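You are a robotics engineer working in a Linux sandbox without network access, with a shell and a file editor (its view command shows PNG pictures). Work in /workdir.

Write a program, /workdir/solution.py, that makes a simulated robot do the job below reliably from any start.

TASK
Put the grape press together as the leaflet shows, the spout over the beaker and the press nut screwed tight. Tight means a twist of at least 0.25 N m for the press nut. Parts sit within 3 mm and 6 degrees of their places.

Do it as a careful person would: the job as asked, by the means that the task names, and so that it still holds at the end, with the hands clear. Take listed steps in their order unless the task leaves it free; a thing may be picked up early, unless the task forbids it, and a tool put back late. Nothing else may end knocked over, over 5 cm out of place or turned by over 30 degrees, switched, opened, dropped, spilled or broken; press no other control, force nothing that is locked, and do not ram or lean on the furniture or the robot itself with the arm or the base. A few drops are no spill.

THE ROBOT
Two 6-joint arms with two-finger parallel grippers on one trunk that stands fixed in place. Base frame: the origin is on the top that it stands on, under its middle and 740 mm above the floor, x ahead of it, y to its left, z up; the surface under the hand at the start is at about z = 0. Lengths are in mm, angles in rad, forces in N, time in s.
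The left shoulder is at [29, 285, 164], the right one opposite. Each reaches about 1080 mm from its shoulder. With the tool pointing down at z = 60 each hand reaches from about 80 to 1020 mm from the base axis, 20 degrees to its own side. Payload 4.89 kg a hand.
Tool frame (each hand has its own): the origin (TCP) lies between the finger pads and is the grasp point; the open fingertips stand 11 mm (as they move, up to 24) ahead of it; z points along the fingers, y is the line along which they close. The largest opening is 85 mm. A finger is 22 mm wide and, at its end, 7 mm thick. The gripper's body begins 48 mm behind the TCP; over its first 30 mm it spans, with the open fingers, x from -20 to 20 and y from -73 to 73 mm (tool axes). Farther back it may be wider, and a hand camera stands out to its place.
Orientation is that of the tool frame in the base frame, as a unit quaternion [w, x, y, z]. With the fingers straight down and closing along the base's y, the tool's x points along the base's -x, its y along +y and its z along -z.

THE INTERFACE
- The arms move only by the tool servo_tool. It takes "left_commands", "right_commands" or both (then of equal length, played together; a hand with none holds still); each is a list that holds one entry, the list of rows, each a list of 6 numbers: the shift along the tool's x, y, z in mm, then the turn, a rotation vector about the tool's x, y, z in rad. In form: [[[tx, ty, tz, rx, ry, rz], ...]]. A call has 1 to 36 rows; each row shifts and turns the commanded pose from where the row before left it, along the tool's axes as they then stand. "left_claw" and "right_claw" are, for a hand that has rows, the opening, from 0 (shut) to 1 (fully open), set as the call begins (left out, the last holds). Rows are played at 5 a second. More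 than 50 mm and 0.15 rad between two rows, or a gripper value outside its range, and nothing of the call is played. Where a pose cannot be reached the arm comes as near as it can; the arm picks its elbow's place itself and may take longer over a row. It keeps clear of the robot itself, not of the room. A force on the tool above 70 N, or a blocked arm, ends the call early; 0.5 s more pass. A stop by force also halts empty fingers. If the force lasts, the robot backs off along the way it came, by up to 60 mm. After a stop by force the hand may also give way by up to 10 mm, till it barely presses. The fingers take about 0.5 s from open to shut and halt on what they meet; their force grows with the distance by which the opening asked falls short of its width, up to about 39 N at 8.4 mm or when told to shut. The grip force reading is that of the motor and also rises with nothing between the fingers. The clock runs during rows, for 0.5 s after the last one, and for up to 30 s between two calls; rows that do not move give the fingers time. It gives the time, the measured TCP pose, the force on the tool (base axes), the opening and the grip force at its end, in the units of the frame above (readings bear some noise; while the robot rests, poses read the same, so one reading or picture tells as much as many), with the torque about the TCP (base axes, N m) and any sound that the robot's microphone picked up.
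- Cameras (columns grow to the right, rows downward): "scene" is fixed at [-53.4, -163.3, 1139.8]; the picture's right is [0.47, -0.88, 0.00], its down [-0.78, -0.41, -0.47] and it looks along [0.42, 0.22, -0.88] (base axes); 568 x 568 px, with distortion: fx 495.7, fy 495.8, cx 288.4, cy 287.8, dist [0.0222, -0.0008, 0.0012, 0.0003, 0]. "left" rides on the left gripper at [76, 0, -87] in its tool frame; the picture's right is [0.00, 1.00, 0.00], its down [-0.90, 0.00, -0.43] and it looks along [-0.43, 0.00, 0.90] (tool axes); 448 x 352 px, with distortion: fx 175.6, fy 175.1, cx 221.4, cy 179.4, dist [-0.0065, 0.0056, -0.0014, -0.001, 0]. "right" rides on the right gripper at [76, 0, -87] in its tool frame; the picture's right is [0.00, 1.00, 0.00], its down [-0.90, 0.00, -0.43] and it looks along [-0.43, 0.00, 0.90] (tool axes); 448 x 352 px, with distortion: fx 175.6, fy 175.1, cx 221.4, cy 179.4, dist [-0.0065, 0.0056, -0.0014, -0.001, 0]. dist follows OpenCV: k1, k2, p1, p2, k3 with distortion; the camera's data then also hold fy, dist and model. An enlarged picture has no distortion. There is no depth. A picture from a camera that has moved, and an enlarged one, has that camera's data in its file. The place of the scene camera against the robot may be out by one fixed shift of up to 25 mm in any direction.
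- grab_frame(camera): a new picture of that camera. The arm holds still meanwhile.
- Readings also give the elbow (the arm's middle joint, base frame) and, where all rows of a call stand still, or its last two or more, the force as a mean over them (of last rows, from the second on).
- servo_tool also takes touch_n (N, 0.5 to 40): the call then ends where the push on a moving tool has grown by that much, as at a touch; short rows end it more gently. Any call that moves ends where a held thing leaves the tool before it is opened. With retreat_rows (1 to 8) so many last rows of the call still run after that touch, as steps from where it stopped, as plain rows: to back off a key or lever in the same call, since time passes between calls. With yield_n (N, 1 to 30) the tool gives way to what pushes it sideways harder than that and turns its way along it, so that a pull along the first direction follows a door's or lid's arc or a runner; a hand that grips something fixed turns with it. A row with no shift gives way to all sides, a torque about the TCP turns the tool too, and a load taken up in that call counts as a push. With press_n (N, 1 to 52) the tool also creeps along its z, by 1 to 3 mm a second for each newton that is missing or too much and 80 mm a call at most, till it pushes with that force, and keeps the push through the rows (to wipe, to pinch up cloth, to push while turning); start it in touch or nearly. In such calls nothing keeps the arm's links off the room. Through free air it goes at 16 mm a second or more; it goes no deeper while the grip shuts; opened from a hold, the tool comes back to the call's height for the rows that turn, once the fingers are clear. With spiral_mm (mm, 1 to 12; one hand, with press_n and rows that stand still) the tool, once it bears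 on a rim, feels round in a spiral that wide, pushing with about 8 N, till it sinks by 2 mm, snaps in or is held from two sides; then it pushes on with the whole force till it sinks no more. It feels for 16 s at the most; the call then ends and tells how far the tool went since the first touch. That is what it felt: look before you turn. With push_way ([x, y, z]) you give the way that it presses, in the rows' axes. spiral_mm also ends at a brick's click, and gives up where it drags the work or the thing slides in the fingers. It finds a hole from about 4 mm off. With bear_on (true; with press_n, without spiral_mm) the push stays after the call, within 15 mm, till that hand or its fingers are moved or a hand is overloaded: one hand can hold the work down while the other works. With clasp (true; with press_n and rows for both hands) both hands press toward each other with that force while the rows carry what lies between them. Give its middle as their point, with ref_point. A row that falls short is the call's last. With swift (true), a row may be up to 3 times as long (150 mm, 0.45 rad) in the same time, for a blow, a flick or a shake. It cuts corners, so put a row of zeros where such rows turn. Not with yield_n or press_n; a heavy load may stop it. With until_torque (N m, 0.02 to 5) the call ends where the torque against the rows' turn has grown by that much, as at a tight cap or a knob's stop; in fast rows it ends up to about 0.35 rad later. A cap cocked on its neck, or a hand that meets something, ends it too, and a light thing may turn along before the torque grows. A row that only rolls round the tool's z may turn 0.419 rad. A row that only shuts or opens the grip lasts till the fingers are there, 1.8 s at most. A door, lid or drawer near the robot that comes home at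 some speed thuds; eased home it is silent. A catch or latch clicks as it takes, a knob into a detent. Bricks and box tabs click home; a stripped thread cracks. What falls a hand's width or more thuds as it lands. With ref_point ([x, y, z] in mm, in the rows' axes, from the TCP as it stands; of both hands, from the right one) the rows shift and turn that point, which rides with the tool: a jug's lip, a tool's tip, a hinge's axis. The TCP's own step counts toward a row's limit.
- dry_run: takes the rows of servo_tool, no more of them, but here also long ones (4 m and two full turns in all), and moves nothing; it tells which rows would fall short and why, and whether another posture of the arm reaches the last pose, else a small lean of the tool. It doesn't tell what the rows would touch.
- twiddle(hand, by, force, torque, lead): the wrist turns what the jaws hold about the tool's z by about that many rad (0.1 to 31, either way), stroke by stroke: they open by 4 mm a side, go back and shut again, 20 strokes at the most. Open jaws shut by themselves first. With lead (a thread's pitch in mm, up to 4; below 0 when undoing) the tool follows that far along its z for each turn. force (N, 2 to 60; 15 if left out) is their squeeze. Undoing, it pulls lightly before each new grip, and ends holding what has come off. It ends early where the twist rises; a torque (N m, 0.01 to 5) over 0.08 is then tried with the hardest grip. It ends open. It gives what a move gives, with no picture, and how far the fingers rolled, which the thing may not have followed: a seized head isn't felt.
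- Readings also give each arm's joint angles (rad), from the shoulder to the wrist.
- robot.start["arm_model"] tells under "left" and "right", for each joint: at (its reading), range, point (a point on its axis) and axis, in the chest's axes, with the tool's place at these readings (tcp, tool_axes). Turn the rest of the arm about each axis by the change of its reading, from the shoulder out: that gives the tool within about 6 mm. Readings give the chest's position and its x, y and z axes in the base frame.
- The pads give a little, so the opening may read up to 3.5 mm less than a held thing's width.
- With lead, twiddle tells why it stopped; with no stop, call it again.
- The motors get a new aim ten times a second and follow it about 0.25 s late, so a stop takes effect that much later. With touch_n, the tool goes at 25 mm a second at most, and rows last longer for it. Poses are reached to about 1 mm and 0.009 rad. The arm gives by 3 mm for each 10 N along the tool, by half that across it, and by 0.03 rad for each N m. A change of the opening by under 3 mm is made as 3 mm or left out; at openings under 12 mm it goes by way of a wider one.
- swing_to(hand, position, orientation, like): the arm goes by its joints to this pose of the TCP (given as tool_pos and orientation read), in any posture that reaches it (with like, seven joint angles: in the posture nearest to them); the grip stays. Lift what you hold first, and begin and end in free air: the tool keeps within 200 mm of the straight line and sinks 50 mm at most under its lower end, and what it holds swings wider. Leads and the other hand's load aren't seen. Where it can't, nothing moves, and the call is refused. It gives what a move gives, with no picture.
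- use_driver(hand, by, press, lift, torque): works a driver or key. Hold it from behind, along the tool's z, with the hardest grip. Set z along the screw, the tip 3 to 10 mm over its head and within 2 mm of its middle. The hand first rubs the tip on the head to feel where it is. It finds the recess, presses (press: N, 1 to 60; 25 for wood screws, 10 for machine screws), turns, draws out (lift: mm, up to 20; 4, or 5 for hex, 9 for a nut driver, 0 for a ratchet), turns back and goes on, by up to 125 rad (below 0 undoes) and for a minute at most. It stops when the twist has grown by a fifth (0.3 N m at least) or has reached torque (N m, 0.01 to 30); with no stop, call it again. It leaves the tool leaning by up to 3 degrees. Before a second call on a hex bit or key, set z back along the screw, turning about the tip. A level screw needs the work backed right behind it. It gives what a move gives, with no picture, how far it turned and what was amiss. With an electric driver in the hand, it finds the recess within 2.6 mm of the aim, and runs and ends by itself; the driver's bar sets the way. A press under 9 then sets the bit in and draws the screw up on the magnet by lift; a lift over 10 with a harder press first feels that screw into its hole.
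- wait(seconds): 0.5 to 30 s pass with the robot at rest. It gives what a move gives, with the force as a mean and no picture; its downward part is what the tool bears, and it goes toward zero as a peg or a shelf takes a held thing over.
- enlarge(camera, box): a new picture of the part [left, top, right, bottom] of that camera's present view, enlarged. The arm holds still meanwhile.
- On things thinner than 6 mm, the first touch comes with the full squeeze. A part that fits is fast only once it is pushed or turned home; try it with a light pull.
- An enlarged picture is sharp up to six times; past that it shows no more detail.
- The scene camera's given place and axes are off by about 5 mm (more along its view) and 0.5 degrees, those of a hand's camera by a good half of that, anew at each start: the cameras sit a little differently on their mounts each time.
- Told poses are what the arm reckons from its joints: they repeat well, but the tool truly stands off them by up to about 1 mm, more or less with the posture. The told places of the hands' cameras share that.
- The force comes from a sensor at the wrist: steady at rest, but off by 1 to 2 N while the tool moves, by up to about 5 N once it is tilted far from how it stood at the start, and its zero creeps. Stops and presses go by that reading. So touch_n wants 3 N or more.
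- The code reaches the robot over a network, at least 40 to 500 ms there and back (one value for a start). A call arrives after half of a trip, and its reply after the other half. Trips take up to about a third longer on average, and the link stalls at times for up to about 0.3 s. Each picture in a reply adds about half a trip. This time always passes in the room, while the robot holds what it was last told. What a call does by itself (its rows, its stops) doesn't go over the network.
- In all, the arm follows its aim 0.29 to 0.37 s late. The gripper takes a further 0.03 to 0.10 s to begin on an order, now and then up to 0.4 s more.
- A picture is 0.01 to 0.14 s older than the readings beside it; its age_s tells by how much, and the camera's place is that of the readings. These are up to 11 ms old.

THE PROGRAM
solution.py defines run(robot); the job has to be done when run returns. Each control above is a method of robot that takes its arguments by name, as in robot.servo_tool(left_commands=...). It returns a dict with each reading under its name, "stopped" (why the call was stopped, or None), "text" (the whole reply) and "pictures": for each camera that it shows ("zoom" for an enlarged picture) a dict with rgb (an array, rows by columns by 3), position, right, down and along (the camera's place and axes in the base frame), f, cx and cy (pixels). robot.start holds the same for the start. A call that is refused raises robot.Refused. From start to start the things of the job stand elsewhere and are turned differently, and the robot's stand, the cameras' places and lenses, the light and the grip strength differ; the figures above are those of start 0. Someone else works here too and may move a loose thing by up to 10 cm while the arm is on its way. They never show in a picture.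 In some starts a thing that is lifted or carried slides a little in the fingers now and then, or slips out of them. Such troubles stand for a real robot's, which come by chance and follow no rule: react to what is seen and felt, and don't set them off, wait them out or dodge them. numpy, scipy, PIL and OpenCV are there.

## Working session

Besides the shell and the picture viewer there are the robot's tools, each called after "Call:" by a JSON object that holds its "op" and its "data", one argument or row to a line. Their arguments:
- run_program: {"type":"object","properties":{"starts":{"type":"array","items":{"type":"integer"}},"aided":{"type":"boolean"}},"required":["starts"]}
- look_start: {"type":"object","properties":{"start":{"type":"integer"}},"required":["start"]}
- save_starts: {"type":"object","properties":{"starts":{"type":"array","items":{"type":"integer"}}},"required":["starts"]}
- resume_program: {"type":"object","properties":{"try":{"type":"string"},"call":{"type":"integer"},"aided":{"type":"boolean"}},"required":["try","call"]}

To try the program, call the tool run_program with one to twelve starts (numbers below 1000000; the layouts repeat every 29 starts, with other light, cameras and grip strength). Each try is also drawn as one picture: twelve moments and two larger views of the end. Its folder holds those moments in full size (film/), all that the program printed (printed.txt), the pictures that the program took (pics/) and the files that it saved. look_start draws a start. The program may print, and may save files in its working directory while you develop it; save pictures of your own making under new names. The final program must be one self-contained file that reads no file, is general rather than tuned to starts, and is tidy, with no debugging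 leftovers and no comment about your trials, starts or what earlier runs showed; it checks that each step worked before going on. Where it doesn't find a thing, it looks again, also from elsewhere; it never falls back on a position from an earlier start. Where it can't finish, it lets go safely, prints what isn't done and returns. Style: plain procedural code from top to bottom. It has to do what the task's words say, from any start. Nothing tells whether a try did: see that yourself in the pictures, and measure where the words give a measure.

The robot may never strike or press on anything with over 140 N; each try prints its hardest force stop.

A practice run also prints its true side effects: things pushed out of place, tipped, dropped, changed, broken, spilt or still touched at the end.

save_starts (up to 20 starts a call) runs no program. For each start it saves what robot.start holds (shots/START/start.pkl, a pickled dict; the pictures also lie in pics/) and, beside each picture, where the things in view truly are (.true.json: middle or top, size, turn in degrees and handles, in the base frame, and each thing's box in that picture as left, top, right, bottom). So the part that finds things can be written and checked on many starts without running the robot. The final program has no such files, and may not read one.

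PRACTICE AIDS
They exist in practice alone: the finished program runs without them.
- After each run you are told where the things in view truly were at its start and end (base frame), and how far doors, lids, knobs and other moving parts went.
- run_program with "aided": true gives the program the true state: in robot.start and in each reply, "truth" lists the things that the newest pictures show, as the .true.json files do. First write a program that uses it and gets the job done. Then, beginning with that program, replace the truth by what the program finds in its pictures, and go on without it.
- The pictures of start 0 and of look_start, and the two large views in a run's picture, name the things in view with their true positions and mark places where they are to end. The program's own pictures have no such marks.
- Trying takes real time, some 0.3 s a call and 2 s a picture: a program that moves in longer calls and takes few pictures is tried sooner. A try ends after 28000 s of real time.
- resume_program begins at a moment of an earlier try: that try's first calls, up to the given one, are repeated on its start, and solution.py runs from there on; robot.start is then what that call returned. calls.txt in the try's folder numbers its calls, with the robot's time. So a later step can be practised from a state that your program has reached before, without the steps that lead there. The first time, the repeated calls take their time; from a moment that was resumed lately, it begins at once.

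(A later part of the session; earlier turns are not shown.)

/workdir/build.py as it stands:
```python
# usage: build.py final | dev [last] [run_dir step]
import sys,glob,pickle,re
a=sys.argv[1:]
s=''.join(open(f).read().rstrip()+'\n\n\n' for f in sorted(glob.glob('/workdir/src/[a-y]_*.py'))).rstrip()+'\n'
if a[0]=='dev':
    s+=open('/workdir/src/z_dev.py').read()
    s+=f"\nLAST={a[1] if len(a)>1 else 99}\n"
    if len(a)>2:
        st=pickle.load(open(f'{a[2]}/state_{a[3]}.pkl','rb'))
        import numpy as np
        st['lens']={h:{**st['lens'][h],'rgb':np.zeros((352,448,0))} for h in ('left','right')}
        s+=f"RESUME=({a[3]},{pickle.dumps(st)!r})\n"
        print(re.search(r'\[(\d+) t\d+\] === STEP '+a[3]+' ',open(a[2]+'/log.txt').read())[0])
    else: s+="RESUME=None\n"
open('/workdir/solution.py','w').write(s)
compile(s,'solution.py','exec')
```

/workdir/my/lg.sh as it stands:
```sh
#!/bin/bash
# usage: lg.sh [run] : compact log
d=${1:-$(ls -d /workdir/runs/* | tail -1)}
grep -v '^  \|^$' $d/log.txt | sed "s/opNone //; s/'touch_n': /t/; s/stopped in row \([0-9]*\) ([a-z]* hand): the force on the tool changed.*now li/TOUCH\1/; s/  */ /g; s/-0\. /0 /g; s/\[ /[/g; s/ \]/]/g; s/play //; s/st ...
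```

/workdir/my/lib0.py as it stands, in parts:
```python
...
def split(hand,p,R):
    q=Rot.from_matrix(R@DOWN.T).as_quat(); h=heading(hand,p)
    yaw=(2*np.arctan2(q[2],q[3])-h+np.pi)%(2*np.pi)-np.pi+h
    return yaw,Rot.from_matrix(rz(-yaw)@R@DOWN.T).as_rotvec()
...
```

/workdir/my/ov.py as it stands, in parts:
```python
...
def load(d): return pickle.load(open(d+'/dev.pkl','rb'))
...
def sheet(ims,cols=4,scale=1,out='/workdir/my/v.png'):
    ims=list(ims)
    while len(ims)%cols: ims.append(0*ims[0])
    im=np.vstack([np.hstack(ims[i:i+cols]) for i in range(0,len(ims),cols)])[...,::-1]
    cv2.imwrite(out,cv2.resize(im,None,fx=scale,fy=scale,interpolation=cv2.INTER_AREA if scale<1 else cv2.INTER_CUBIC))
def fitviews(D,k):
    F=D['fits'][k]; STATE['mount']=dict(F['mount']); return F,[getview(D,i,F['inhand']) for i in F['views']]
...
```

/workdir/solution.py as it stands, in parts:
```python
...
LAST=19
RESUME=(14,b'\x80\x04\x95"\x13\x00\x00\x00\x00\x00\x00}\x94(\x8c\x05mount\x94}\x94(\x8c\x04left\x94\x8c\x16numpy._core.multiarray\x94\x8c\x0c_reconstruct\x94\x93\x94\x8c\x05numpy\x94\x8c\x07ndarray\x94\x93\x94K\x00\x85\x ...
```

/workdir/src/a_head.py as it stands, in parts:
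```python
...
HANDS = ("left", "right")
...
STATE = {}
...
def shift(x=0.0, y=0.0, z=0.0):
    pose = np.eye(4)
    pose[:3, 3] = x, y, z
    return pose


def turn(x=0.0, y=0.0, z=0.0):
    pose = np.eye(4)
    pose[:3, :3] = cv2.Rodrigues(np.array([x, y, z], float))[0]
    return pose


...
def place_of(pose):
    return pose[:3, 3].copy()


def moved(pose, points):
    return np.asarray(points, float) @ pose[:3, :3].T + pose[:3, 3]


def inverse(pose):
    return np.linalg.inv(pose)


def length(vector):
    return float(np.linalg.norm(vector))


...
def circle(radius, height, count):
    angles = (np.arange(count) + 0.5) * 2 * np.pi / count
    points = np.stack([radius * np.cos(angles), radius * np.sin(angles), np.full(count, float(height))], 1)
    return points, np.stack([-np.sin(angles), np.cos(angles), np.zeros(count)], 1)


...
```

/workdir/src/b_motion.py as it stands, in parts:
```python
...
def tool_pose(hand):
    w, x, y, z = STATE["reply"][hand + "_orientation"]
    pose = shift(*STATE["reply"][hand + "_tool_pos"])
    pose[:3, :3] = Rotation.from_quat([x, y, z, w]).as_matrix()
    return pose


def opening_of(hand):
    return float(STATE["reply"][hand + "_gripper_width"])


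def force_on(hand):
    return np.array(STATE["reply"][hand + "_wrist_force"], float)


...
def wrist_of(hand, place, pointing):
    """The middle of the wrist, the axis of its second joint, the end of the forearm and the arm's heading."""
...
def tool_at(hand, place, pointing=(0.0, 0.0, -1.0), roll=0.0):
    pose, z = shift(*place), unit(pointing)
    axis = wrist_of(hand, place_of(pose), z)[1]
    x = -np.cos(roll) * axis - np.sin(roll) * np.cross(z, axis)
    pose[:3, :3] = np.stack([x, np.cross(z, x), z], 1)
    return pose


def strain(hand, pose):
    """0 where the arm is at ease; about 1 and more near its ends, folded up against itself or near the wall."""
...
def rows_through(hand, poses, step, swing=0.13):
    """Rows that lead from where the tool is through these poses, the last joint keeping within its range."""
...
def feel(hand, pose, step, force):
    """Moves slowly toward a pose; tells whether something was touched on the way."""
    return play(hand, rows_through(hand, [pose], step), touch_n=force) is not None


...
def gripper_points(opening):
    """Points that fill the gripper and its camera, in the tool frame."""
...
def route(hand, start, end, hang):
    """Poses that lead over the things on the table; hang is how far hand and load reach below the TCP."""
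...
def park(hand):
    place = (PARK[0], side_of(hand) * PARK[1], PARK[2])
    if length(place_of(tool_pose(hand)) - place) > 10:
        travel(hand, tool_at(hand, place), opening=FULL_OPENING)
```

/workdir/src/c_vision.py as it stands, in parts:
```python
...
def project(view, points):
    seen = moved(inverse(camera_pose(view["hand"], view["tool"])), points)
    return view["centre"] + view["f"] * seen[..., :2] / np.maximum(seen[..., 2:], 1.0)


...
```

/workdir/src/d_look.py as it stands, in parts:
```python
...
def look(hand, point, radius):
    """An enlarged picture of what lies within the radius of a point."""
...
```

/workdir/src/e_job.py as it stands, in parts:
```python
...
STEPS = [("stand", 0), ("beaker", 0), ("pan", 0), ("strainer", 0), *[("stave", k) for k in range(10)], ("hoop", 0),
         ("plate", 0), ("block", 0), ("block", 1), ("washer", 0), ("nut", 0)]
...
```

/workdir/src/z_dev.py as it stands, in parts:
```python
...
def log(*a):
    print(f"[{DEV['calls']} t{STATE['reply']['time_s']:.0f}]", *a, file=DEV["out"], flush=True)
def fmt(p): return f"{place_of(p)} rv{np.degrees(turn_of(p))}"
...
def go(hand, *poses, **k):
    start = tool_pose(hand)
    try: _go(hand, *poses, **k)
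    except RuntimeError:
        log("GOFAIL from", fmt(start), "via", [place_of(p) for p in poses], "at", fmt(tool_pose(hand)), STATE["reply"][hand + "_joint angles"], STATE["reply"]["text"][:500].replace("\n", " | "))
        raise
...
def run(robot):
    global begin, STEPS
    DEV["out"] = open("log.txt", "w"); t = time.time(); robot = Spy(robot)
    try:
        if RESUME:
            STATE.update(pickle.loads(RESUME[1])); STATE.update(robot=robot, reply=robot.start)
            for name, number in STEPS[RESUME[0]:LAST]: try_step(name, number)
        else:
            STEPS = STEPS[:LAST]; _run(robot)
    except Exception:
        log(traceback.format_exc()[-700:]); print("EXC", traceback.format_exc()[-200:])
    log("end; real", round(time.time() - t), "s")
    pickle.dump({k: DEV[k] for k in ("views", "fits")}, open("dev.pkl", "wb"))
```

View /workdir/my/v.png

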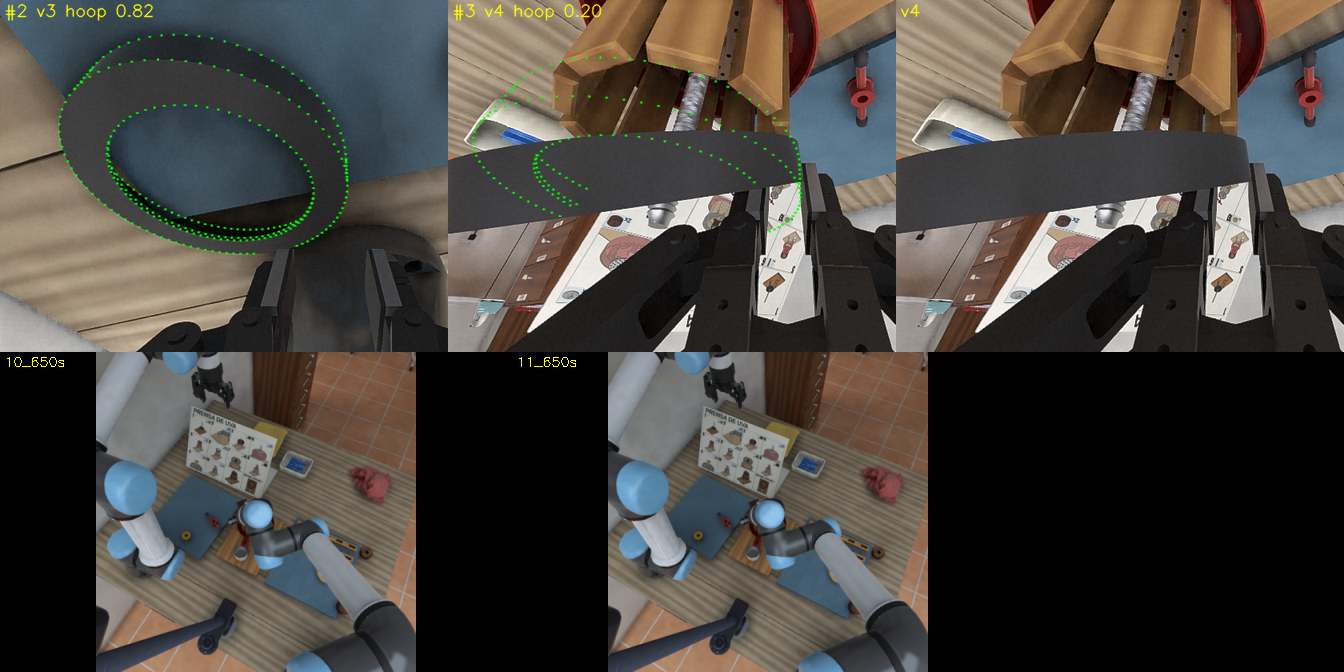

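```bash
cd /workdir && python3 - <<'E'
s=open('build.py').read()
s=s.replace("if a[0]=='dev':\n","if a[0] in('dev','exp'):\n    exp=open('/workdir/my/exp.py').read() if a[0]=='exp' else None\n")
s=s.replace('''    else: s+="RESUME=None\\n"\n''','''    else: s+="RESUME=None\\n"\n    s+=f"EXP={exp!r}\\n"\n''')
open('build.py','w').write(s)
s=open('src/z_dev.py').read()
s=s.replace("            for name, number in STEPS[RESUME[0]:LAST]","            if EXP: exec(EXP, globals())\n            for name, number in STEPS[RESUME[0]:LAST]")
open('src/z_dev.py','w').write(s)
E
cat > my/exp.py <<'E'
h="right"
def snap(t):
    r=STATE["robot"].wait(seconds=0.5); STATE["reply"]=r
    T=tool_pose(h); v=look(h,moved(T,(0,-40,15)),80)
    log(t,"v",v["id"],fmt(T),"F",force_on(h),"M",r[h+"_moment"],"w",opening_of(h))
snap("closed")
for k in range(3):
    go(h,shift(z=10)@tool_pose(h),step=5.0); snap("up")
go(h,shift(z=100)@tool_pose(h)); snap("up100")
STATE["robot"].wait(seconds=5); snap("later")
E
python3 build.py exp 0 runs/017_start0 14; sed -n 420,428p runs/019_start0/calls.txt
```

```text
[222 t601] === STEP 14 
420 634.7 s servo_tool
421 635.9 s servo_tool
422 636.1 s enlarge
423 637.8 s servo_tool
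424 639.8 s servo_tool
425 641.0 s servo_tool
426 642.9 s servo_tool
427 644.3 s servo_tool
428 648.5 s servo_tool
```

Call:
{"op": "resume_program", "data": {
  "try": "019_start0",
  "call": 425
}}

```text
start 0: the program ran to its end; ended at 662 s after 17 calls; force stops 0; side effects: grape hoop is still touched; picture: runs/020_start0/film.png
truly, at the start (base frame, mm): press stand middle [350.0, 70.0, 112.0], turned -90.0 degrees; juice pan middle [403.0, 500.0, 27.0], turned 178.0 degrees; top hoop middle [210.0, 463.0, 22.0], turned -22.0 degrees; enamel beaker middle [454.0, 240.0, 38.0], turned -94.0 degrees; thrust washer middle [229.0, 323.0, 25.0], turned -94.0 degrees; stave middle [453.0, -102.0, 64.0], turned -90.0 degrees; stave middle [453.0, -158.0, 64.0], turned -90.0 degrees; stave middle [454.0, -214.0, 64.0], turned -90.0 degrees; stave middle [454.0, -270.0, 64.0], turned -90.0 degrees; stave middle [454.0, -326.0, 64.0], turned -90.0 degrees; stave middle [508.0, -101.0, 64.0], turned -90.0 degrees; stave middle [508.0, -157.0, 64.0], turned -90.0 degrees; stave middle [509.0, -213.0, 64.0], turned -90.0 degrees; stave middle [509.0, -269.0, 64.0], turned -90.0 degrees; stave middle [509.0, -325.0, 64.0], turned -90.0 degrees; strainer disc middle [358.0, -129.0, 23.0], turned -90.0 degrees
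truly, at the end (base frame, mm): press stand middle [350.0, 70.0, 112.0], turned -90.0 degrees; juice pan middle [375.0, 69.0, 87.0], turned -90.0 degrees; top hoop middle [214.0, 463.0, 153.0], turned -24.0 degrees; enamel beaker middle [264.0, 70.0, 39.0], turned -102.0 degrees; thrust washer middle [229.0, 323.0, 25.0], turned -94.0 degrees; stave middle [373.0, 119.0, 129.0], turned -162.0 degrees; stave middle [406.0, 119.0, 129.0], turned 162.0 degrees; stave middle [432.0, 100.0, 129.0], turned 127.0 degrees; stave middle [442.0, 70.0, 129.0], turned 91.0 degrees; stave middle [432.0, 38.0, 129.0], turned -126.0 degrees; stave middle [406.0, 20.0, 129.0], turned -162.0 degrees; stave middle [374.0, 19.0, 129.0], turned 162.0 degrees; strainer disc middle [390.0, 70.0, 92.0], turned -23.0 degrees; pressing plate middle [359.0, -274.0, 42.0], turned -90.0 degrees; spacer block middle [261.0, -375.0, 21.0], turned 37.0 degrees; spacer block middle [519.0, -389.0, 11.0], turned -35.0 degrees
```

```bash
cd /workdir && cut -c1-200 runs/020_start0/log.txt; python3 my/ov.py runs/020_start0 3 0.8 v0 v1 v2 v3 v4 v5
```

```text
[2 t642] closed v 0 [199.  411.7  46.9] rv[174.8 -23.6 -27.5] F [ 0.  -0.2  0.5] M [0.02, 0.05, 0.0] w 18.4
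[5 t645] up v 1 [199.2 411.5  55.8] rv[174.9 -23.9 -26.4] F [ 2.5  0.9 -4.4] M [-0.03, -0.01, -0.1] w 18.4
[8 t648] up v 2 [198.4 411.3  63.6] rv[174.8 -23.9 -25.7] F [  0.2  -0.2 -12.4] M [-0.14, -0.27, -0.06] w 18.4
[11 t651] up v 3 [199.5 411.3  76.9] rv[174.9 -24.1 -26.8] F [ 1.3  0.  -1.3] M [0.01, 0.04, -0.08] w 17.9
[14 t654] up100 v 4 [198.7 411.3 176.8] rv[174.7 -23.9 -26.8] F [ 0.4 -0.5 -2.5] M [-0.02, 0.14, -0.05] w 17.9
[17 t661] later v 5 [198.7 411.3 176.8] rv[174.7 -23.9 -26.8] F [ 0.7 -0.6 -2.3] M [-0.01, 0.17, -0.05] w 17.9
[17 t661] end; real 32 s
```

View /workdir/my/v.png

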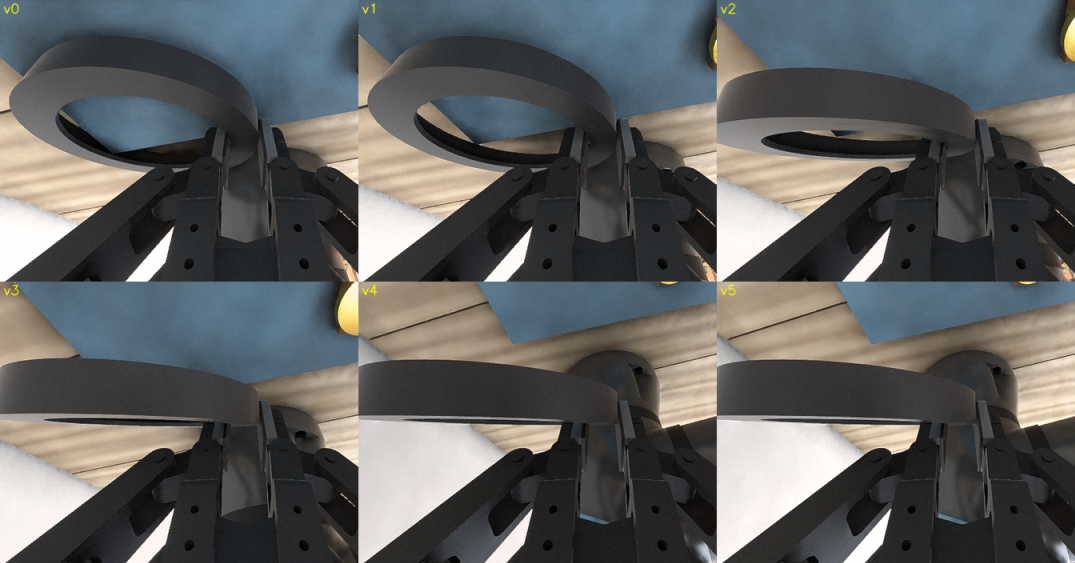

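```bash
cd /workdir && cat > my/t.py <<'E'
exec(open('/workdir/my/ov.py').read().split("if __name__")[0])
D=load('runs/019_start0'); ims=[]
for k in (0,1,2):
    F,vs=fitviews(D,k); v=vs[-1]; im=np.clip(v['rgb']*1.7,0,255).astype(np.uint8)
    for r,col in ((75,(0,255,0)),(95,(255,255,0))):
        for u,w in project(v,circle(r,0,90)[0]+[60,420,0]): cv2.circle(im,(int(u),int(w)),1,col,-1)
    ims.append(im)
sheet(ims,3,1)
E
python3 my/t.py
```

```text
(no output)
```

View /workdir/my/v.png

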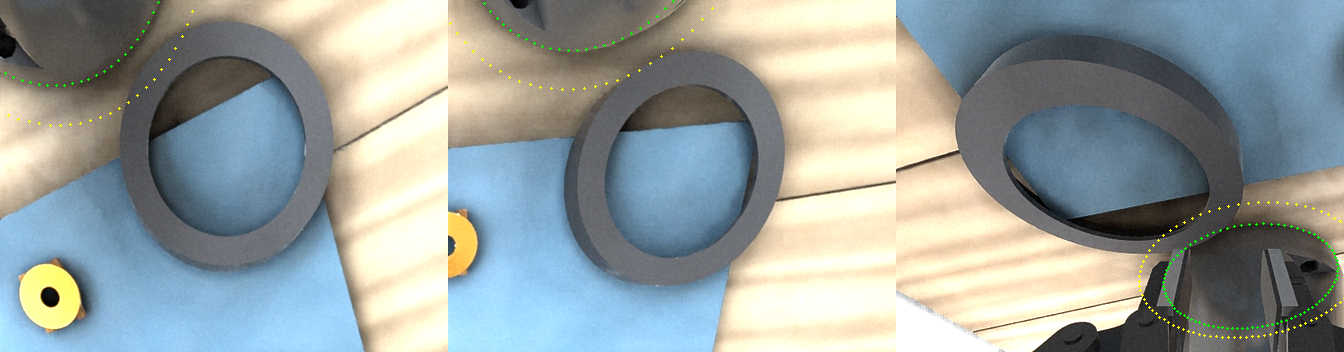

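```bash
cd /workdir && cat > my/exp.py <<'E'
h="right"
def snap(t):
    r=STATE["robot"].wait(seconds=0.5); STATE["reply"]=r
    T=tool_pose(h); v=look(h,moved(T,(0,-40,15)),80)
    log(t,"v",v["id"],fmt(T),"F",force_on(h),"M",r[h+"_moment"],"w",opening_of(h))
go(h,shift(z=4)@tool_pose(h),step=2.0); snap("up4")
go(h,shift(25,7,0)@tool_pose(h),step=5.0); snap("out")
for k in range(3):
    go(h,shift(z=10)@tool_pose(h),step=5.0); snap("up")
for z in (0,20,40,40):
    go(h,shift(z=z+0.1)@tool_pose(h),step=10.0); T=tool_pose(h)
    feel(h,shift(-48,-13,0)@T,3.0,3.0); log("probe",place_of(tool_pose(h)),force_on(h)); go(h,T,step=10.0)
snap("end")
E
python3 build.py exp 0 runs/017_start0 14
```

```text
[222 t601] === STEP 14 
```

Call:
{"op": "resume_program", "data": {
  "try": "019_start0",
  "call": 425
}}

```text
start 0: the program ran to its end; ended at 685 s after 29 calls; force stops 0; side effects: grape hoop is still touched; picture: runs/021_start0/film.png
truly, at the start (base frame, mm): press stand middle [350.0, 70.0, 112.0], turned -90.0 degrees; juice pan middle [403.0, 500.0, 27.0], turned 178.0 degrees; top hoop middle [210.0, 463.0, 22.0], turned -22.0 degrees; enamel beaker middle [454.0, 240.0, 38.0], turned -94.0 degrees; thrust washer middle [229.0, 323.0, 25.0], turned -94.0 degrees; stave middle [453.0, -102.0, 64.0], turned -90.0 degrees; stave middle [453.0, -158.0, 64.0], turned -90.0 degrees; stave middle [454.0, -214.0, 64.0], turned -90.0 degrees; stave middle [454.0, -270.0, 64.0], turned -90.0 degrees; stave middle [454.0, -326.0, 64.0], turned -90.0 degrees; stave middle [508.0, -101.0, 64.0], turned -90.0 degrees; stave middle [508.0, -157.0, 64.0], turned -90.0 degrees; stave middle [509.0, -213.0, 64.0], turned -90.0 degrees;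 stave middle [509.0, -269.0, 64.0], turned -90.0 degrees; stave middle [509.0, -325.0, 64.0], turned -90.0 degrees; strainer disc middle [358.0, -129.0, 23.0], turned -90.0 degrees
truly, at the end (base frame, mm): press stand middle [350.0, 70.0, 112.0], turned -90.0 degrees; juice pan middle [375.0, 69.0, 87.0], turned -90.0 degrees; top hoop middle [232.0, 472.0, 155.0], turned -22.0 degrees; enamel beaker middle [264.0, 70.0, 39.0], turned -102.0 degrees; thrust washer middle [232.0, 322.0, 25.0], turned -94.0 degrees; stave middle [373.0, 119.0, 129.0], turned -162.0 degrees; stave middle [406.0, 119.0, 129.0], turned 162.0 degrees; stave middle [432.0, 100.0, 129.0], turned 127.0 degrees; stave middle [442.0, 70.0, 129.0], turned 91.0 degrees; stave middle [432.0, 38.0, 129.0], turned -126.0 degrees; stave middle [406.0, 20.0, 129.0], turned -162.0 degrees; stave middle [374.0, 19.0, 129.0], turned 162.0 degrees; strainer disc middle [390.0, 70.0, 92.0], turned -23.0 degrees; pressing plate middle [359.0, -274.0, 42.0], turned -90.0 degrees; spacer block middle [261.0, -375.0, 21.0], turned 37.0 degrees; spacer block middle [519.0, -389.0, 11.0], turned -35.0 degrees
```

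```bash
cd /workdir && my/lg.sh | cut -c1-200; grep -o "M \[.*\]" runs/021_start0/log.txt | tr '\n' ' '; python3 my/ov.py runs/021_start0 6 0.5 v0 v1 v2 v3 v4 v5
```

```text
[3 t644] up4 v 0 [198.5 411.1 49.9] rv[174.8 -23.7 -26.8] F [0.2 -0.7 -2.2] M [0.01, 0.09, -0.06] w 18.4
[6 t647] out v 1 [221.2 419. 50.1] rv[174.9 -22.3 -27.5] F [-5.4 3.2 -2.1] M [-0.05, 0.28, 0.41] w 18.4
[9 t650] up v 2 [223.7 418.4 60.4] rv[174.8 -23.7 -26.8] F [0.5 -0.6 -2.2] M [0.0, 0.15, -0.05] w 18.4
[12 t653] up v 3 [223.2 418.3 70.5] rv[174.8 -23.7 -26.8] F [0.7 -0.4 -2.3] M [-0.05, 0.14, -0.03] w 18.4
[15 t656] up v 4 [223.7 418.2 80.6] rv[174.8 -23.7 -26.8] F [0.6 -0.7 -2.3] M [0.02, 0.14, -0.06] w 18.4
[17 t660] right n17 {t3.0} -> [206.5 413. 81.] F[2.1 0.4 -2.4] w18.4 g39.2 TOUCH8
[17 t660] probe [206.5 413. 81.] [2.1 0.4 -2.4]
[20 t666] right n17 {t3.0} -> [206. 413.4 100.5] F[2. 0.7 -2.9] w18.4 g38.3 TOUCH9
[20 t666] probe [206. 413.4 100.5] [2. 0.7 -2.9]
[23 t674] right n17 {t3.0} -> [179.9 406.5 141.6] F[2.5 0.6 -3.1] w18.4 g38.6 TOUCH17
[23 t674] probe [179.9 406.5 141.6] [2.5 0.6 -3.1]
[26 t681] right n17 {t3.0} -> [187. 408.9 179.4] F[2. 0.8 -2.4] w18.4 g38.4 TOUCH15
[26 t681] probe [187. 408.9 179.4] [2. 0.8 -2.4]
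[29 t684] end v 5 [222.1 419.3 178.9] rv[174.6 -23.9 -27.6] F [0.1 -1.1 -1.7] M [0.04, 0.08, -0.06] w 18.4
[29 t684] end; real 66 s
M [0.01, 0.09, -0.06] M [-0.05, 0.28, 0.41] M [0.0, 0.15, -0.05] M [-0.05, 0.14, -0.03] M [0.02, 0.14, -0.06] M [0.04, 0.08, -0.06] 
```

View /workdir/my/v.png

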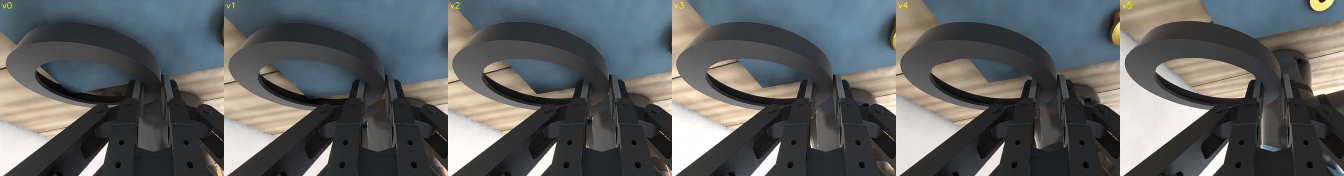

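```bash
cd /workdir && cat > my/exp.py <<'E'
h="right"
G=inverse(shift(211.9,462.7,12.6)@turn(*np.radians([-6.6,-9.8,0])))@shift(199,411.5,47)@turn(*np.radians([174.8,-23.6,-27.5]))
def probe(a,z):
    d=np.array([np.cos(np.radians(a)),np.sin(np.radians(a)),0]); b=np.array([60,420,z])
    A=shift(*(b+195*d))@G
    go(h,A,step=15.0); hit=feel(h,shift(*(b+125*d))@G,4.0,4.0)
    c=place_of(tool_pose(h)@inverse(G))
    log("PROBE",a,z,"hit",hit,"r",round(length((c-b)[:2])-64,1),"edge",c-64*d,"F",force_on(h)); go(h,A,step=15.0)
for z in (95,80,60,35): probe(15,z)
for a in (-5,-25,-45): probe(a,45)
probe(15,45)
go("left",tool_at("left",(590,500,440)))
log(STATE["reply"]["left_joint angles"])
probe(15,45); probe(-25,45)
E
python3 build.py exp 0 runs/017_start0 14
```

```text
[222 t601] === STEP 14 
```

Call:
{"op": "resume_program", "data": {
  "try": "021_start0",
  "call": 453
}}

```text
start 0: the program ran to its end; ended at 753 s after 31 calls; force stops 0; side effects: grape hoop is still touched; picture: runs/022_start0/film.png
truly, at the start (base frame, mm): press stand middle [350.0, 70.0, 112.0], turned -90.0 degrees; juice pan middle [403.0, 500.0, 27.0], turned 178.0 degrees; top hoop middle [210.0, 463.0, 22.0], turned -22.0 degrees; enamel beaker middle [454.0, 240.0, 38.0], turned -94.0 degrees; thrust washer middle [229.0, 323.0, 25.0], turned -94.0 degrees; stave middle [453.0, -102.0, 64.0], turned -90.0 degrees; stave middle [453.0, -158.0, 64.0], turned -90.0 degrees; stave middle [454.0, -214.0, 64.0], turned -90.0 degrees; stave middle [454.0, -270.0, 64.0], turned -90.0 degrees; stave middle [454.0, -326.0, 64.0], turned -90.0 degrees; stave middle [508.0, -101.0, 64.0], turned -90.0 degrees; stave middle [508.0, -157.0, 64.0], turned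 -90.0 degrees; stave middle [509.0, -213.0, 64.0], turned -90.0 degrees; stave middle [509.0, -269.0, 64.0], turned -90.0 degrees; stave middle [509.0, -325.0, 64.0], turned -90.0 degrees; strainer disc middle [358.0, -129.0, 23.0], turned -90.0 degrees
truly, at the end (base frame, mm): press stand middle [350.0, 70.0, 112.0], turned -90.0 degrees; juice pan middle [375.0, 69.0, 87.0], turned -90.0 degrees; top hoop middle [235.0, 338.0, 57.0], turned -24.0 degrees; enamel beaker middle [264.0, 70.0, 39.0], turned -102.0 degrees; thrust washer middle [232.0, 322.0, 25.0], turned -94.0 degrees; stave middle [347.0, 100.0, 129.0], turned -125.0 degrees; stave middle [373.0, 119.0, 129.0], turned -162.0 degrees; stave middle [406.0, 119.0, 129.0], turned 162.0 degrees; stave middle [432.0, 100.0, 129.0], turned 127.0 degrees; stave middle [442.0, 70.0, 129.0], turned 91.0 degrees; stave middle [432.0, 38.0, 129.0], turned -126.0 degrees; stave middle [406.0, 20.0, 129.0], turned -162.0 degrees; stave middle [374.0, 19.0, 129.0], turned 162.0 degrees; stave middle [347.0, 38.0, 129.0], turned -53.0 degrees; stave middle [337.0, 69.0, 129.0], turned 91.0 degrees; strainer disc middle [390.0, 70.0, 92.0], turned -23.0 degrees
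```

```bash
cd /workdir && my/lg.sh | grep -v "TOUCH" | cut -c1-200
```

```text
[2 t690] PROBE 15 95 hit True r 71.3 edge [128.6 439.3 95.] F [2.1 -1.4 -2.1]
[5 t698] PROBE 15 80 hit True r 63.1 edge [120.8 436.9 80.5] F [1.4 -0.2 -2.4]
[8 t704] PROBE 15 60 hit True r 100.7 edge [157.2 446.3 60.7] F [1.5 -0.1 -1.1]
[11 t710] PROBE 15 35 hit True r 100.8 edge [157.5 445.7 35.2] F [1.9 -0.1 -0.5]
[14 t716] PROBE -5 45 hit True r 99.1 edge [158.8 411.7 45.6] F [1.9 -1.9 -0.8]
[17 t723] PROBE -25 45 hit True r 91.6 edge [143.2 381.6 45.3] F [1.8 -0.9 -1.8]
[20 t730] PROBE -45 45 hit True r 101.8 edge [131.5 347.6 45.9] F [1.8 -0.8 -2.2]
[23 t737] PROBE 15 45 hit True r 101.1 edge [157.9 445.5 45.1] F [0.9 -0.8 -1.7]
[25 t741] [-0.407, 0.089, 0.0, 1.239, 1.328, 1.566, -0.012]
[27 t745] PROBE 15 45 hit True r 100.7 edge [157.1 446.9 44.8] F [1.4 -0.4 -2.2]
[30 t751] right n18 {t4.0} -> [208.5 292.5 74.3] F[1. -1.1 -1.3] w17.3 g38.4 ['right hand out of reach, approached as far as the arm can:row 7 (row 7: the arm would meet the other arm; short by 4.0 mm
[30 t751] PROBE -25 45 hit False r 108.0 edge [158. 374.6 44.5] F [1. -1.1 -1.3]
[31 t753] end; real 91 s
```

```bash
cd /workdir
sed -n '/def truth/,/^def /p' my/off.py | head -12; cat > my/t.py <<'E'
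import json,glob,numpy as np
for s in range(29):
    T={}
    for q in (s,s+29):
      for f in glob.glob(f'/workdir/shots/{q}/pics/*.true.json'):
        j=json.load(open(f)); j=j if isinstance(j,list) else j.get('things',j)
        for t in j: T[(t['name'],tuple(round(v/8) for v in t['middle']))]=t
    o=[]
    for (n,_),t in sorted(T.items()):
        m=t['middle']
        if n.split()[-1] in('hoop','washer','block','nut'):
            o.append(f"{n.split()[-1][0]}({m[0]:.0f},{m[1]:.0f},{m[2]:.0f})r{np.hypot(m[0]-60,abs(m[1])-420):.0f}")
    print(s,*o)
E
python3 my/t.py
```

```text
def truth(s):
    th={}
    for ss in (s%29,s%29+29):
      for c in ['scene','left','right']:
        try:
            for t in json.load(open(f'/workdir/shots/{ss}/pics/000_{c}.true.json'))['things']: th.setdefault(t['name'],[]).append(t)
        except FileNotFoundError: pass
    return thTraceback (most recent call last):
  File "/workdir/my/t.py", line 7, in <module>
    for t in j: T[(t['name'],tuple(round(v/8) for v in t['middle']))]=t
                                                       ~^^^^^^^^^^
KeyError: 'middle'
```

```bash
cd /workdir && python3 -c "
import json;print(json.load(open('/workdir/shots/0/pics/000_scene.true.json'))['things'][0])"; sed -i "s/t\['middle'\]/t.get('middle_mm') or [v for k,v in t.items() if k.startswith('middle') or k.startswith('top')][0]/g; s/for v in t.get('middle_mm') or \(\[.*\]\[0\]\)))/for v in \1))/" my/t.py; python3 my/t.py
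```

```text
{'name': 'press stand', 'centre': [350.0, 70.0, 112.0], 'size': [190.0, 270.0, 225.0], 'yaw': -90.0, 'tilt': 0, 'foot_top_z': [0.0, 225.0], 'box': [213, 272, 334, 399]}Traceback (most recent call last):
  File "/workdir/my/t.py", line 7, in <module>
    for t in j: T[(t['name'],tuple(round(v/8) for v in [v for k,v in t.items() if k.startswith('middle') or k.startswith('top')][0]))]=t
                                                       ~~~~~~~~~~~~~~~~~~~~~~~~~~~~~~~~~~~~~~~~~~~~~~~~~~~~~~~~~~~~~~~~~~~~~~~~~^^^
IndexError: list index out of range
```

```bash
cd /workdir && cat > my/t.py <<'E'
import json,glob,numpy as np
for s in range(29):
    T={}
    for q in (s,s+29):
      for f in glob.glob(f'/workdir/shots/{q}/pics/*.true.json'):
        for t in json.load(open(f))['things']: T[(t['name'],tuple(round(v/8) for v in t['centre']))]=t
    o=[]
    for (n,_),t in sorted(T.items()):
        m=t['centre']
        if n.split()[-1] in('hoop','washer','block'):
            o.append(f"{n.split()[-1][0]}({m[0]:.0f},{m[1]:.0f})r{np.hypot(m[0]-60,abs(m[1])-420):.0f}"+(f"t{t['tilt']:.0f}" if t['tilt']>2 else ''))
    print(s,*o)
E
python3 my/t.py
```

```text
0 w(229,323)r195 h(210,463)r156t12
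1 w(244,304)r218 h(204,467)r151t9
2 w(247,336)r205 h(247,486)r198
3 w(253,299)r228 h(258,498)r213t10
4 w(252,342)r207 h(229,472)r177
5 b(210,-276)r208 w(240,226)r265 h(227,365)r176
6 w(248,377)r193 h(220,524)r191t11
7 w(246,299)r222 h(233,495)r189t10
8 w(232,324)r197 h(234,480)r184
9 b(199,-227)r238 w(202,290)r193
10 w(246,324)r209 h(215,449)r158
11 b(136,-295)r146t30
12 w(247,324)r210 h(215,470)r163t11
13 w(255,314)r222 h(213,503)r174t8
14 w(235,312)r206 h(206,430)r146
15 w(250,310)r220 h(225,508)r187t8
16 w(250,310)r220 h(239,513)r202t9
17 w(203,362)r154 h(216,526)r189
18 w(238,323)r203 h(226,471)r174t12
19 w(250,310)r220 h(219,478)r169t9
20 h(247,510)r208t11
21 w(236,319)r203 h(249,434)r190
22 w(239,308)r211
23 w(237,260)r239
24 w(240,307)r213 h(216,472)r164t9
25 w(245,204)r284 h(193,316)r169
26 w(250,310)r220 h(218,508)r181t8
27 w(243,294)r222 h(209,435)r150t11
28 w(248,356)r199 h(228,534)r203t9
```

```bash
cd /workdir && cat > my/exp.py <<'E'
import re
park("left"); park("right")
rng=np.random.default_rng(0); out=[]
for hand in HANDS:
  for k in range(260):
    p=np.array([rng.uniform(150,310),rng.uniform(290,520),rng.choice([35,45,90])])
    if length(p[:2]-[60,420])<125: continue
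    a=rng.uniform(-np.pi,np.pi); lean=rng.choice([0,0.2,0.4,0.6,0.8])
    z=np.array([np.sin(lean)*np.cos(a),np.sin(lean)*np.sin(a),-np.cos(lean)])
    T=tool_at(hand,p,z,rng.uniform(-2.6,2.6))
    if strain(hand,T)>1.6: continue
    try: t=STATE["robot"].dry_run(**{hand+"_commands":[rows_through(hand,route(hand,tool_pose(hand),T,30.),400.,0.8)]})["text"]
    except STATE["robot"].Refused as e: t="REF "+str(e)
    out.append((hand,T,t))
pickle.dump(out,open("reach.pkl","wb"))
E
python3 build.py exp 0 runs/017_start0 14
```

```text
[222 t601] === STEP 14 
```

Call:
{"op": "resume_program", "data": {
  "try": "017_start0",
  "call": 388
}}

```text
start 0: the program ran to its end; ended at 656 s after 274 calls; force stops 0; side effects: none; picture: runs/023_start0/film.png
truly, at the start (base frame, mm): press stand middle [350.0, 70.0, 112.0], turned -90.0 degrees; juice pan middle [403.0, 500.0, 27.0], turned 178.0 degrees; top hoop middle [210.0, 463.0, 22.0], turned -22.0 degrees; enamel beaker middle [454.0, 240.0, 38.0], turned -94.0 degrees; thrust washer middle [229.0, 323.0, 25.0], turned -94.0 degrees; stave middle [453.0, -102.0, 64.0], turned -90.0 degrees; stave middle [453.0, -158.0, 64.0], turned -90.0 degrees; stave middle [454.0, -214.0, 64.0], turned -90.0 degrees; stave middle [454.0, -270.0, 64.0], turned -90.0 degrees; stave middle [454.0, -326.0, 64.0], turned -90.0 degrees; stave middle [508.0, -101.0, 64.0], turned -90.0 degrees; stave middle [508.0, -157.0, 64.0], turned -90.0 degrees; stave middle [509.0, -213.0, 64.0], turned -90.0 degrees; stave middle [509.0, -269.0, 64.0], turned -90.0 degrees; stave middle [509.0, -325.0, 64.0], turned -90.0 degrees; strainer disc middle [358.0, -129.0, 23.0], turned -90.0 degrees
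truly, at the end (base frame, mm): press stand middle [350.0, 70.0, 112.0], turned -90.0 degrees; juice pan middle [375.0, 69.0, 87.0], turned -90.0 degrees; top hoop middle [210.0, 463.0, 22.0], turned -22.0 degrees; enamel beaker middle [264.0, 70.0, 39.0], turned -102.0 degrees; thrust washer middle [229.0, 323.0, 25.0], turned -94.0 degrees; stave middle [347.0, 100.0, 129.0], turned -125.0 degrees; stave middle [373.0, 119.0, 129.0], turned -162.0 degrees; stave middle [406.0, 119.0, 129.0], turned 162.0 degrees; stave middle [432.0, 100.0, 129.0], turned 127.0 degrees; stave middle [442.0, 70.0, 129.0], turned 91.0 degrees; stave middle [432.0, 38.0, 129.0], turned -126.0 degrees; stave middle [406.0, 20.0, 129.0], turned -162.0 degrees; stave middle [374.0, 19.0, 129.0], turned 162.0 degrees; stave middle [347.0, 38.0, 129.0], turned -53.0 degrees; stave middle [337.0, 69.0, 129.0], turned 91.0 degrees; strainer disc middle [390.0, 70.0, 92.0], turned -23.0 degrees
```

```bash
cd /workdir && cat > my/t.py <<'E'
exec(open('/workdir/my/ov.py').read().split("if __name__")[0])
import re,collections
STATE['shoulder']={'left':np.array([60,420,164.]),'right':np.array([60,-420,164.])}
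O=pickle.load(open('runs/023_start0/reach.pkl','rb'))
C=collections.Counter()
for h,T,t in O:
    r=re.findall(r'row \d+: ([^;]*);',t); C[h,r[0] if r else t[-60:]]+=1
for k,v in C.items(): print(k,v)
print([t for h,T,t in O if 'short' in t][0][:700])
E
python3 my/t.py
```

```text
('left', 'every row is in reach') 49
('left', "the arm would meet the robot's body") 45
('right', 'the arm would meet the other arm') 91
('right', 'every row is in reach') 73
('right', "the arm would meet the robot's body") 5
('right', 'joint 3 at its end (1 is at the shoulder)') 9
left hand would fall short: row 4 (row 4: the arm would meet the robot's body; short by 42.0 mm and 0.0 rad; no clear posture reaches the last pose from here; it does with the tool turned by [-0.087, 0.244, 0.0] rad about the base axes)
```

```bash
cd /workdir && cat > my/t.py <<'E'
exec(open('/workdir/my/ov.py').read().split("if __name__")[0])
import re
STATE['shoulder']={'left':np.array([60,420,164.]),'right':np.array([60,-420,164.])}
O=pickle.load(open('runs/023_start0/reach.pkl','rb'))
B=np.array([60,420.]); G=gripper_points(85)
for H in HANDS:
  rows=[]
  for h,T,t in O:
    if h!=H: continue
    m,ax,fo,hd=wrist_of(h,place_of(T),T[:3,2]); g=moved(T,G)
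    sh=re.findall(r'short by ([\d.]+)',t); rw=re.findall(r'row (\d+):',t)
    rows.append((round(np.linalg.norm(g[:,:2]-B,axis=1).min()),round(length(T[:2,3]-B)),round(length(m[:2]-B)),round(length(fo[:2]-B)),round(length(fo-STATE['shoulder'][h])),'ok' if not sh else 'X'+str(int(float(sh[-1])))+'r'+rw[0]))
  rows.sort()
  print(H); print(' | '.join(' '.join(map(str,r)) for r in rows if H=='left' or r[0]>95 or r[-1]=='ok'))
E
python3 my/t.py
```

```text
left
34 126 165 13 143 X98r3 | 64 163 163 2 168 X55r3 | 78 175 181 31 139 X36r3 | 80 177 177 23 170 X36r3 | 82 135 255 132 163 X55r6 | 85 141 167 9 160 X39r3 | 85 182 182 30 171 X19r3 | 89 157 202 57 183 X5r4 | 91 160 198 54 191 X43r4 | 92 144 217 78 144 X86r4 | 93 173 173 18 169 X54r3 | 96 185 217 76 135 X27r4 | 97 160 261 133 175 ok | 98 163 204 59 181 X9r3 | 100 168 160 4 140 X81r6 | 101 142 315 216 242 ok | 101 149 178 26 141 X78r3 | 101 169 200 54 174 X12r4 | 102 169 235 98 146 X15r4 | 104 164 256 127 178 ok | 105 141 311 209 264 ok | 108 176 221 82 152 X7r5 | 110 163 173 18 182 X62r6 | 110 182 211 71 155 X61r6 | 111 191 244 124 176 X8r3 | 112 199 199 54 134 X16r3 | 112 202 202 58 178 X4r3 | 113 204 204 60 178 X42r4 | 114 176 278 154 192 ok | 114 180 180 28 170 X38r4 | 114 187 240 104 137 X29r5 | 115 170 308 197 223 ok | 117 161 292 177 230 ok | 122 219 266 134 147 X19r4 | 123 186 270 146 197 ok | 124 178 226 88 162 X11r4 | 126 167 289 170 239 ok | 130 204 204 60 178 X11r4 | 130 204 204 61 146 X9r3 | 132 206 251 116 139 X30r5 | 134 234 234 96 156 ok | 136 199 289 167 213 ok | 136 207 291 165 197 ok | 137 206 206 62 138 X9r4 | 137 212 212 70 142 X19r5 | 138 210 284 158 172 ok | 138 225 225 86 150 X39r4 | 140 184 357 261 308 ok | 143 236 228 89 195 ok | 144 173 252 125 190 X28r4 | 144 205 297 176 226 ok | 145 170 263 138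 231 X27r5 | 145 206 266 135 211 ok | 146 205 255 121 198 ok | 148 178 345 250 274 ok | 148 219 219 79 138 X24r5 | 148 225 252 131 185 X25r4 | 149 205 205 61 179 X11r6 | 150 224 224 85 141 X19r5 | 151 189 361 265 311 ok | 152 243 273 142 176 ok | 153 227 229 92 152 X53r4 | 153 248 251 120 178 ok | 154 194 324 215 281 ok | 154 218 265 133 159 ok | 156 229 229 90 144 X15r5 | 156 255 255 121 207 ok | 157 229 229 90 191 ok | 158 213 275 146 158 ok | 158 226 226 88 189 ok | 159 241 196 49 162 X29r5 | 159 249 249 114 203 ok | 160 223 306 182 212 ok | 160 256 168 10 138 X21r3 | 167 225 232 99 205 X9r5 | 168 234 282 153 197 ok | 172 245 245 110 158 ok | 178 253 261 129 178 ok | 180 229 378 286 331 ok | 180 241 342 246 296 ok | 182 222 396 303 323 ok | 182 256 256 122 208 ok | 182 257 257 123 174 ok | 184 242 361 251 290 ok | 186 225 342 235 298 ok | 186 247 332 234 285 ok | 188 245 351 244 304 ok | 192 262 262 129 212 ok | 197 236 360 267 289 ok | 199 246 352 238 276 ok | 201 255 341 225 261 ok | 201 255 345 225 258 ok | 217 261 430 337 356 ok | 229 256 401 311 333 ok
right
84 182 182 318 721 ok | 89 127 174 284 778 ok | 90 170 225 334 777 ok | 93 190 190 305 763 ok | 96 139 267 422 540 X85r5 | 96 152 152 265 784 X63r6 | 96 199 139 294 633 X100r6 | 97 198 144 282 738 X140r6 | 98 178 146 269 759 X68r5 | 98 185 221 350 728 ok | 100 170 139 300 619 X169r4 | 100 177 164 301 570 X109r5 | 102 160 160 321 624 X102r4 | 102 164 158 259 808 X72r7 | 102 169 236 388 566 X47r5 | 102 178 169 313 708 X14r5 | 102 179 170 331 601 X75r5 | 103 163 211 371 588 X104r4 | 103 172 185 269 829 X52r4 | 103 234 102 167 822 X208r4 | 105 160 160 283 751 X33r6 | 105 168 168 316 690 X52r6 | 106 180 180 282 802 X10r4 | 107 159 290 424 653 ok | 110 190 142 225 827 X127r6 | 110 208 117 267 709 X86r6 | 111 179 221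 352 709 ok | 111 251 139 225 811 X121r4 | 112 209 209 361 642 ok | 112 210 210 349 699 ok | 114 170 170 327 645 X84r4 | 114 171 259 371 755 ok | 114 191 180 338 628 X40r5 | 116 179 179 267 817 X44r5 | 116 187 187 290 789 X12r5 | 118 162 278 367 831 X59r4 | 118 257 93 229 751 X23r5 | 119 160 298 446 529 X37r5 | 120 202 185 330 603 X39r6 | 121 199 259 390 685 ok | 121 242 108 252 717 X95r5 | 123 184 188 315 740 ok | 124 261 104 236 752 X105r4 | 126 181 275 383 759 ok | 127 164 324 428 770 ok | 127 239 127 214 810 X141r4 | 128 188 279 363 826 X46r4 | 129 166 238 381 520 X77r5 | 129 184 184 337 652 ok | 130 200 241 342 793 ok | 130 213 167 312 701 X13r4 | 131 197 256 408 587 ok | 132 186 253 361 761 ok | 132 208 269 358 822 X46r5 | 133 200 245 390 645 ok | 133 208 265 404 644 ok | 133 217 171 328 644 X18r5 | 133 236 249 400 529 ok | 135 238 150 306 642 X85r6 | 135 256 120 264 715 X98r6 | 136 195 217 377 588 X64r4 | 137 212 212 299 829 X32r4 | 137 212 263 402 513 X36r5 | 137 237 237 364 725 ok | 138 237 237 342 784 ok | 138 239 274 405 683 ok | 139 200 293 395 770 ok | 140 236 230 330 796 ok | 142 214 235 386 561 ok | 142 236 236 340 789 ok | 142 242 242 350 766 ok | 143 217 293 416 697 ok | 144 234 169 283 782 ok | 146 213 276 429 573 ok | 146 214 256 367 768 ok | 148 212 212 342 714 ok | 148 223 223 369 659 ok | 149 164 331 422 828 X37r4 | 149 213 315 411 822 X60r5 | 151 201 220 334 761 ok | 151 222 208 308 797 ok | 152 250 184 323 690 X8r7 | 153 218 194 315 759 ok | 154 211 211 327 764 ok | 155 233 220 342 733 ok | 156 220 267 369 776 ok | 156 238 198 308 781 ok | 156 243 210 336 732 ok | 161 239 215 331 752 ok | 164 182 318 454 638 ok | 164 248 216 339 734 ok | 166 197 370 507 580 ok | 166 241 241 358 742 ok | 167 219 263 405 644 ok | 167 248 245 379 680 ok | 169 207 337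 422 807 ok | 169 232 273 363 808 X11r4 | 170 225 225 361 702 ok | 170 240 240 366 714 ok | 171 205 307 452 497 ok | 173 200 325 460 624 ok | 173 248 255 370 747 ok | 174 244 292 421 688 ok | 175 229 307 403 805 ok | 175 249 249 354 773 ok | 176 216 264 405 648 ok | 179 243 322 439 712 ok | 180 221 309 432 692 ok | 180 255 255 388 692 ok | 181 246 335 424 796 ok | 182 234 361 470 710 ok | 183 241 236 386 633 ok | 184 246 359 456 761 ok | 190 241 307 416 753 ok | 198 257 335 469 635 ok | 198 269 265 362 825 X53r6 | 201 233 406 523 657 ok | 204 262 262 394 685 ok | 206 223 394 518 624 ok | 207 246 315 408 817 X48r6 | 218 276 276 413 655 ok
```

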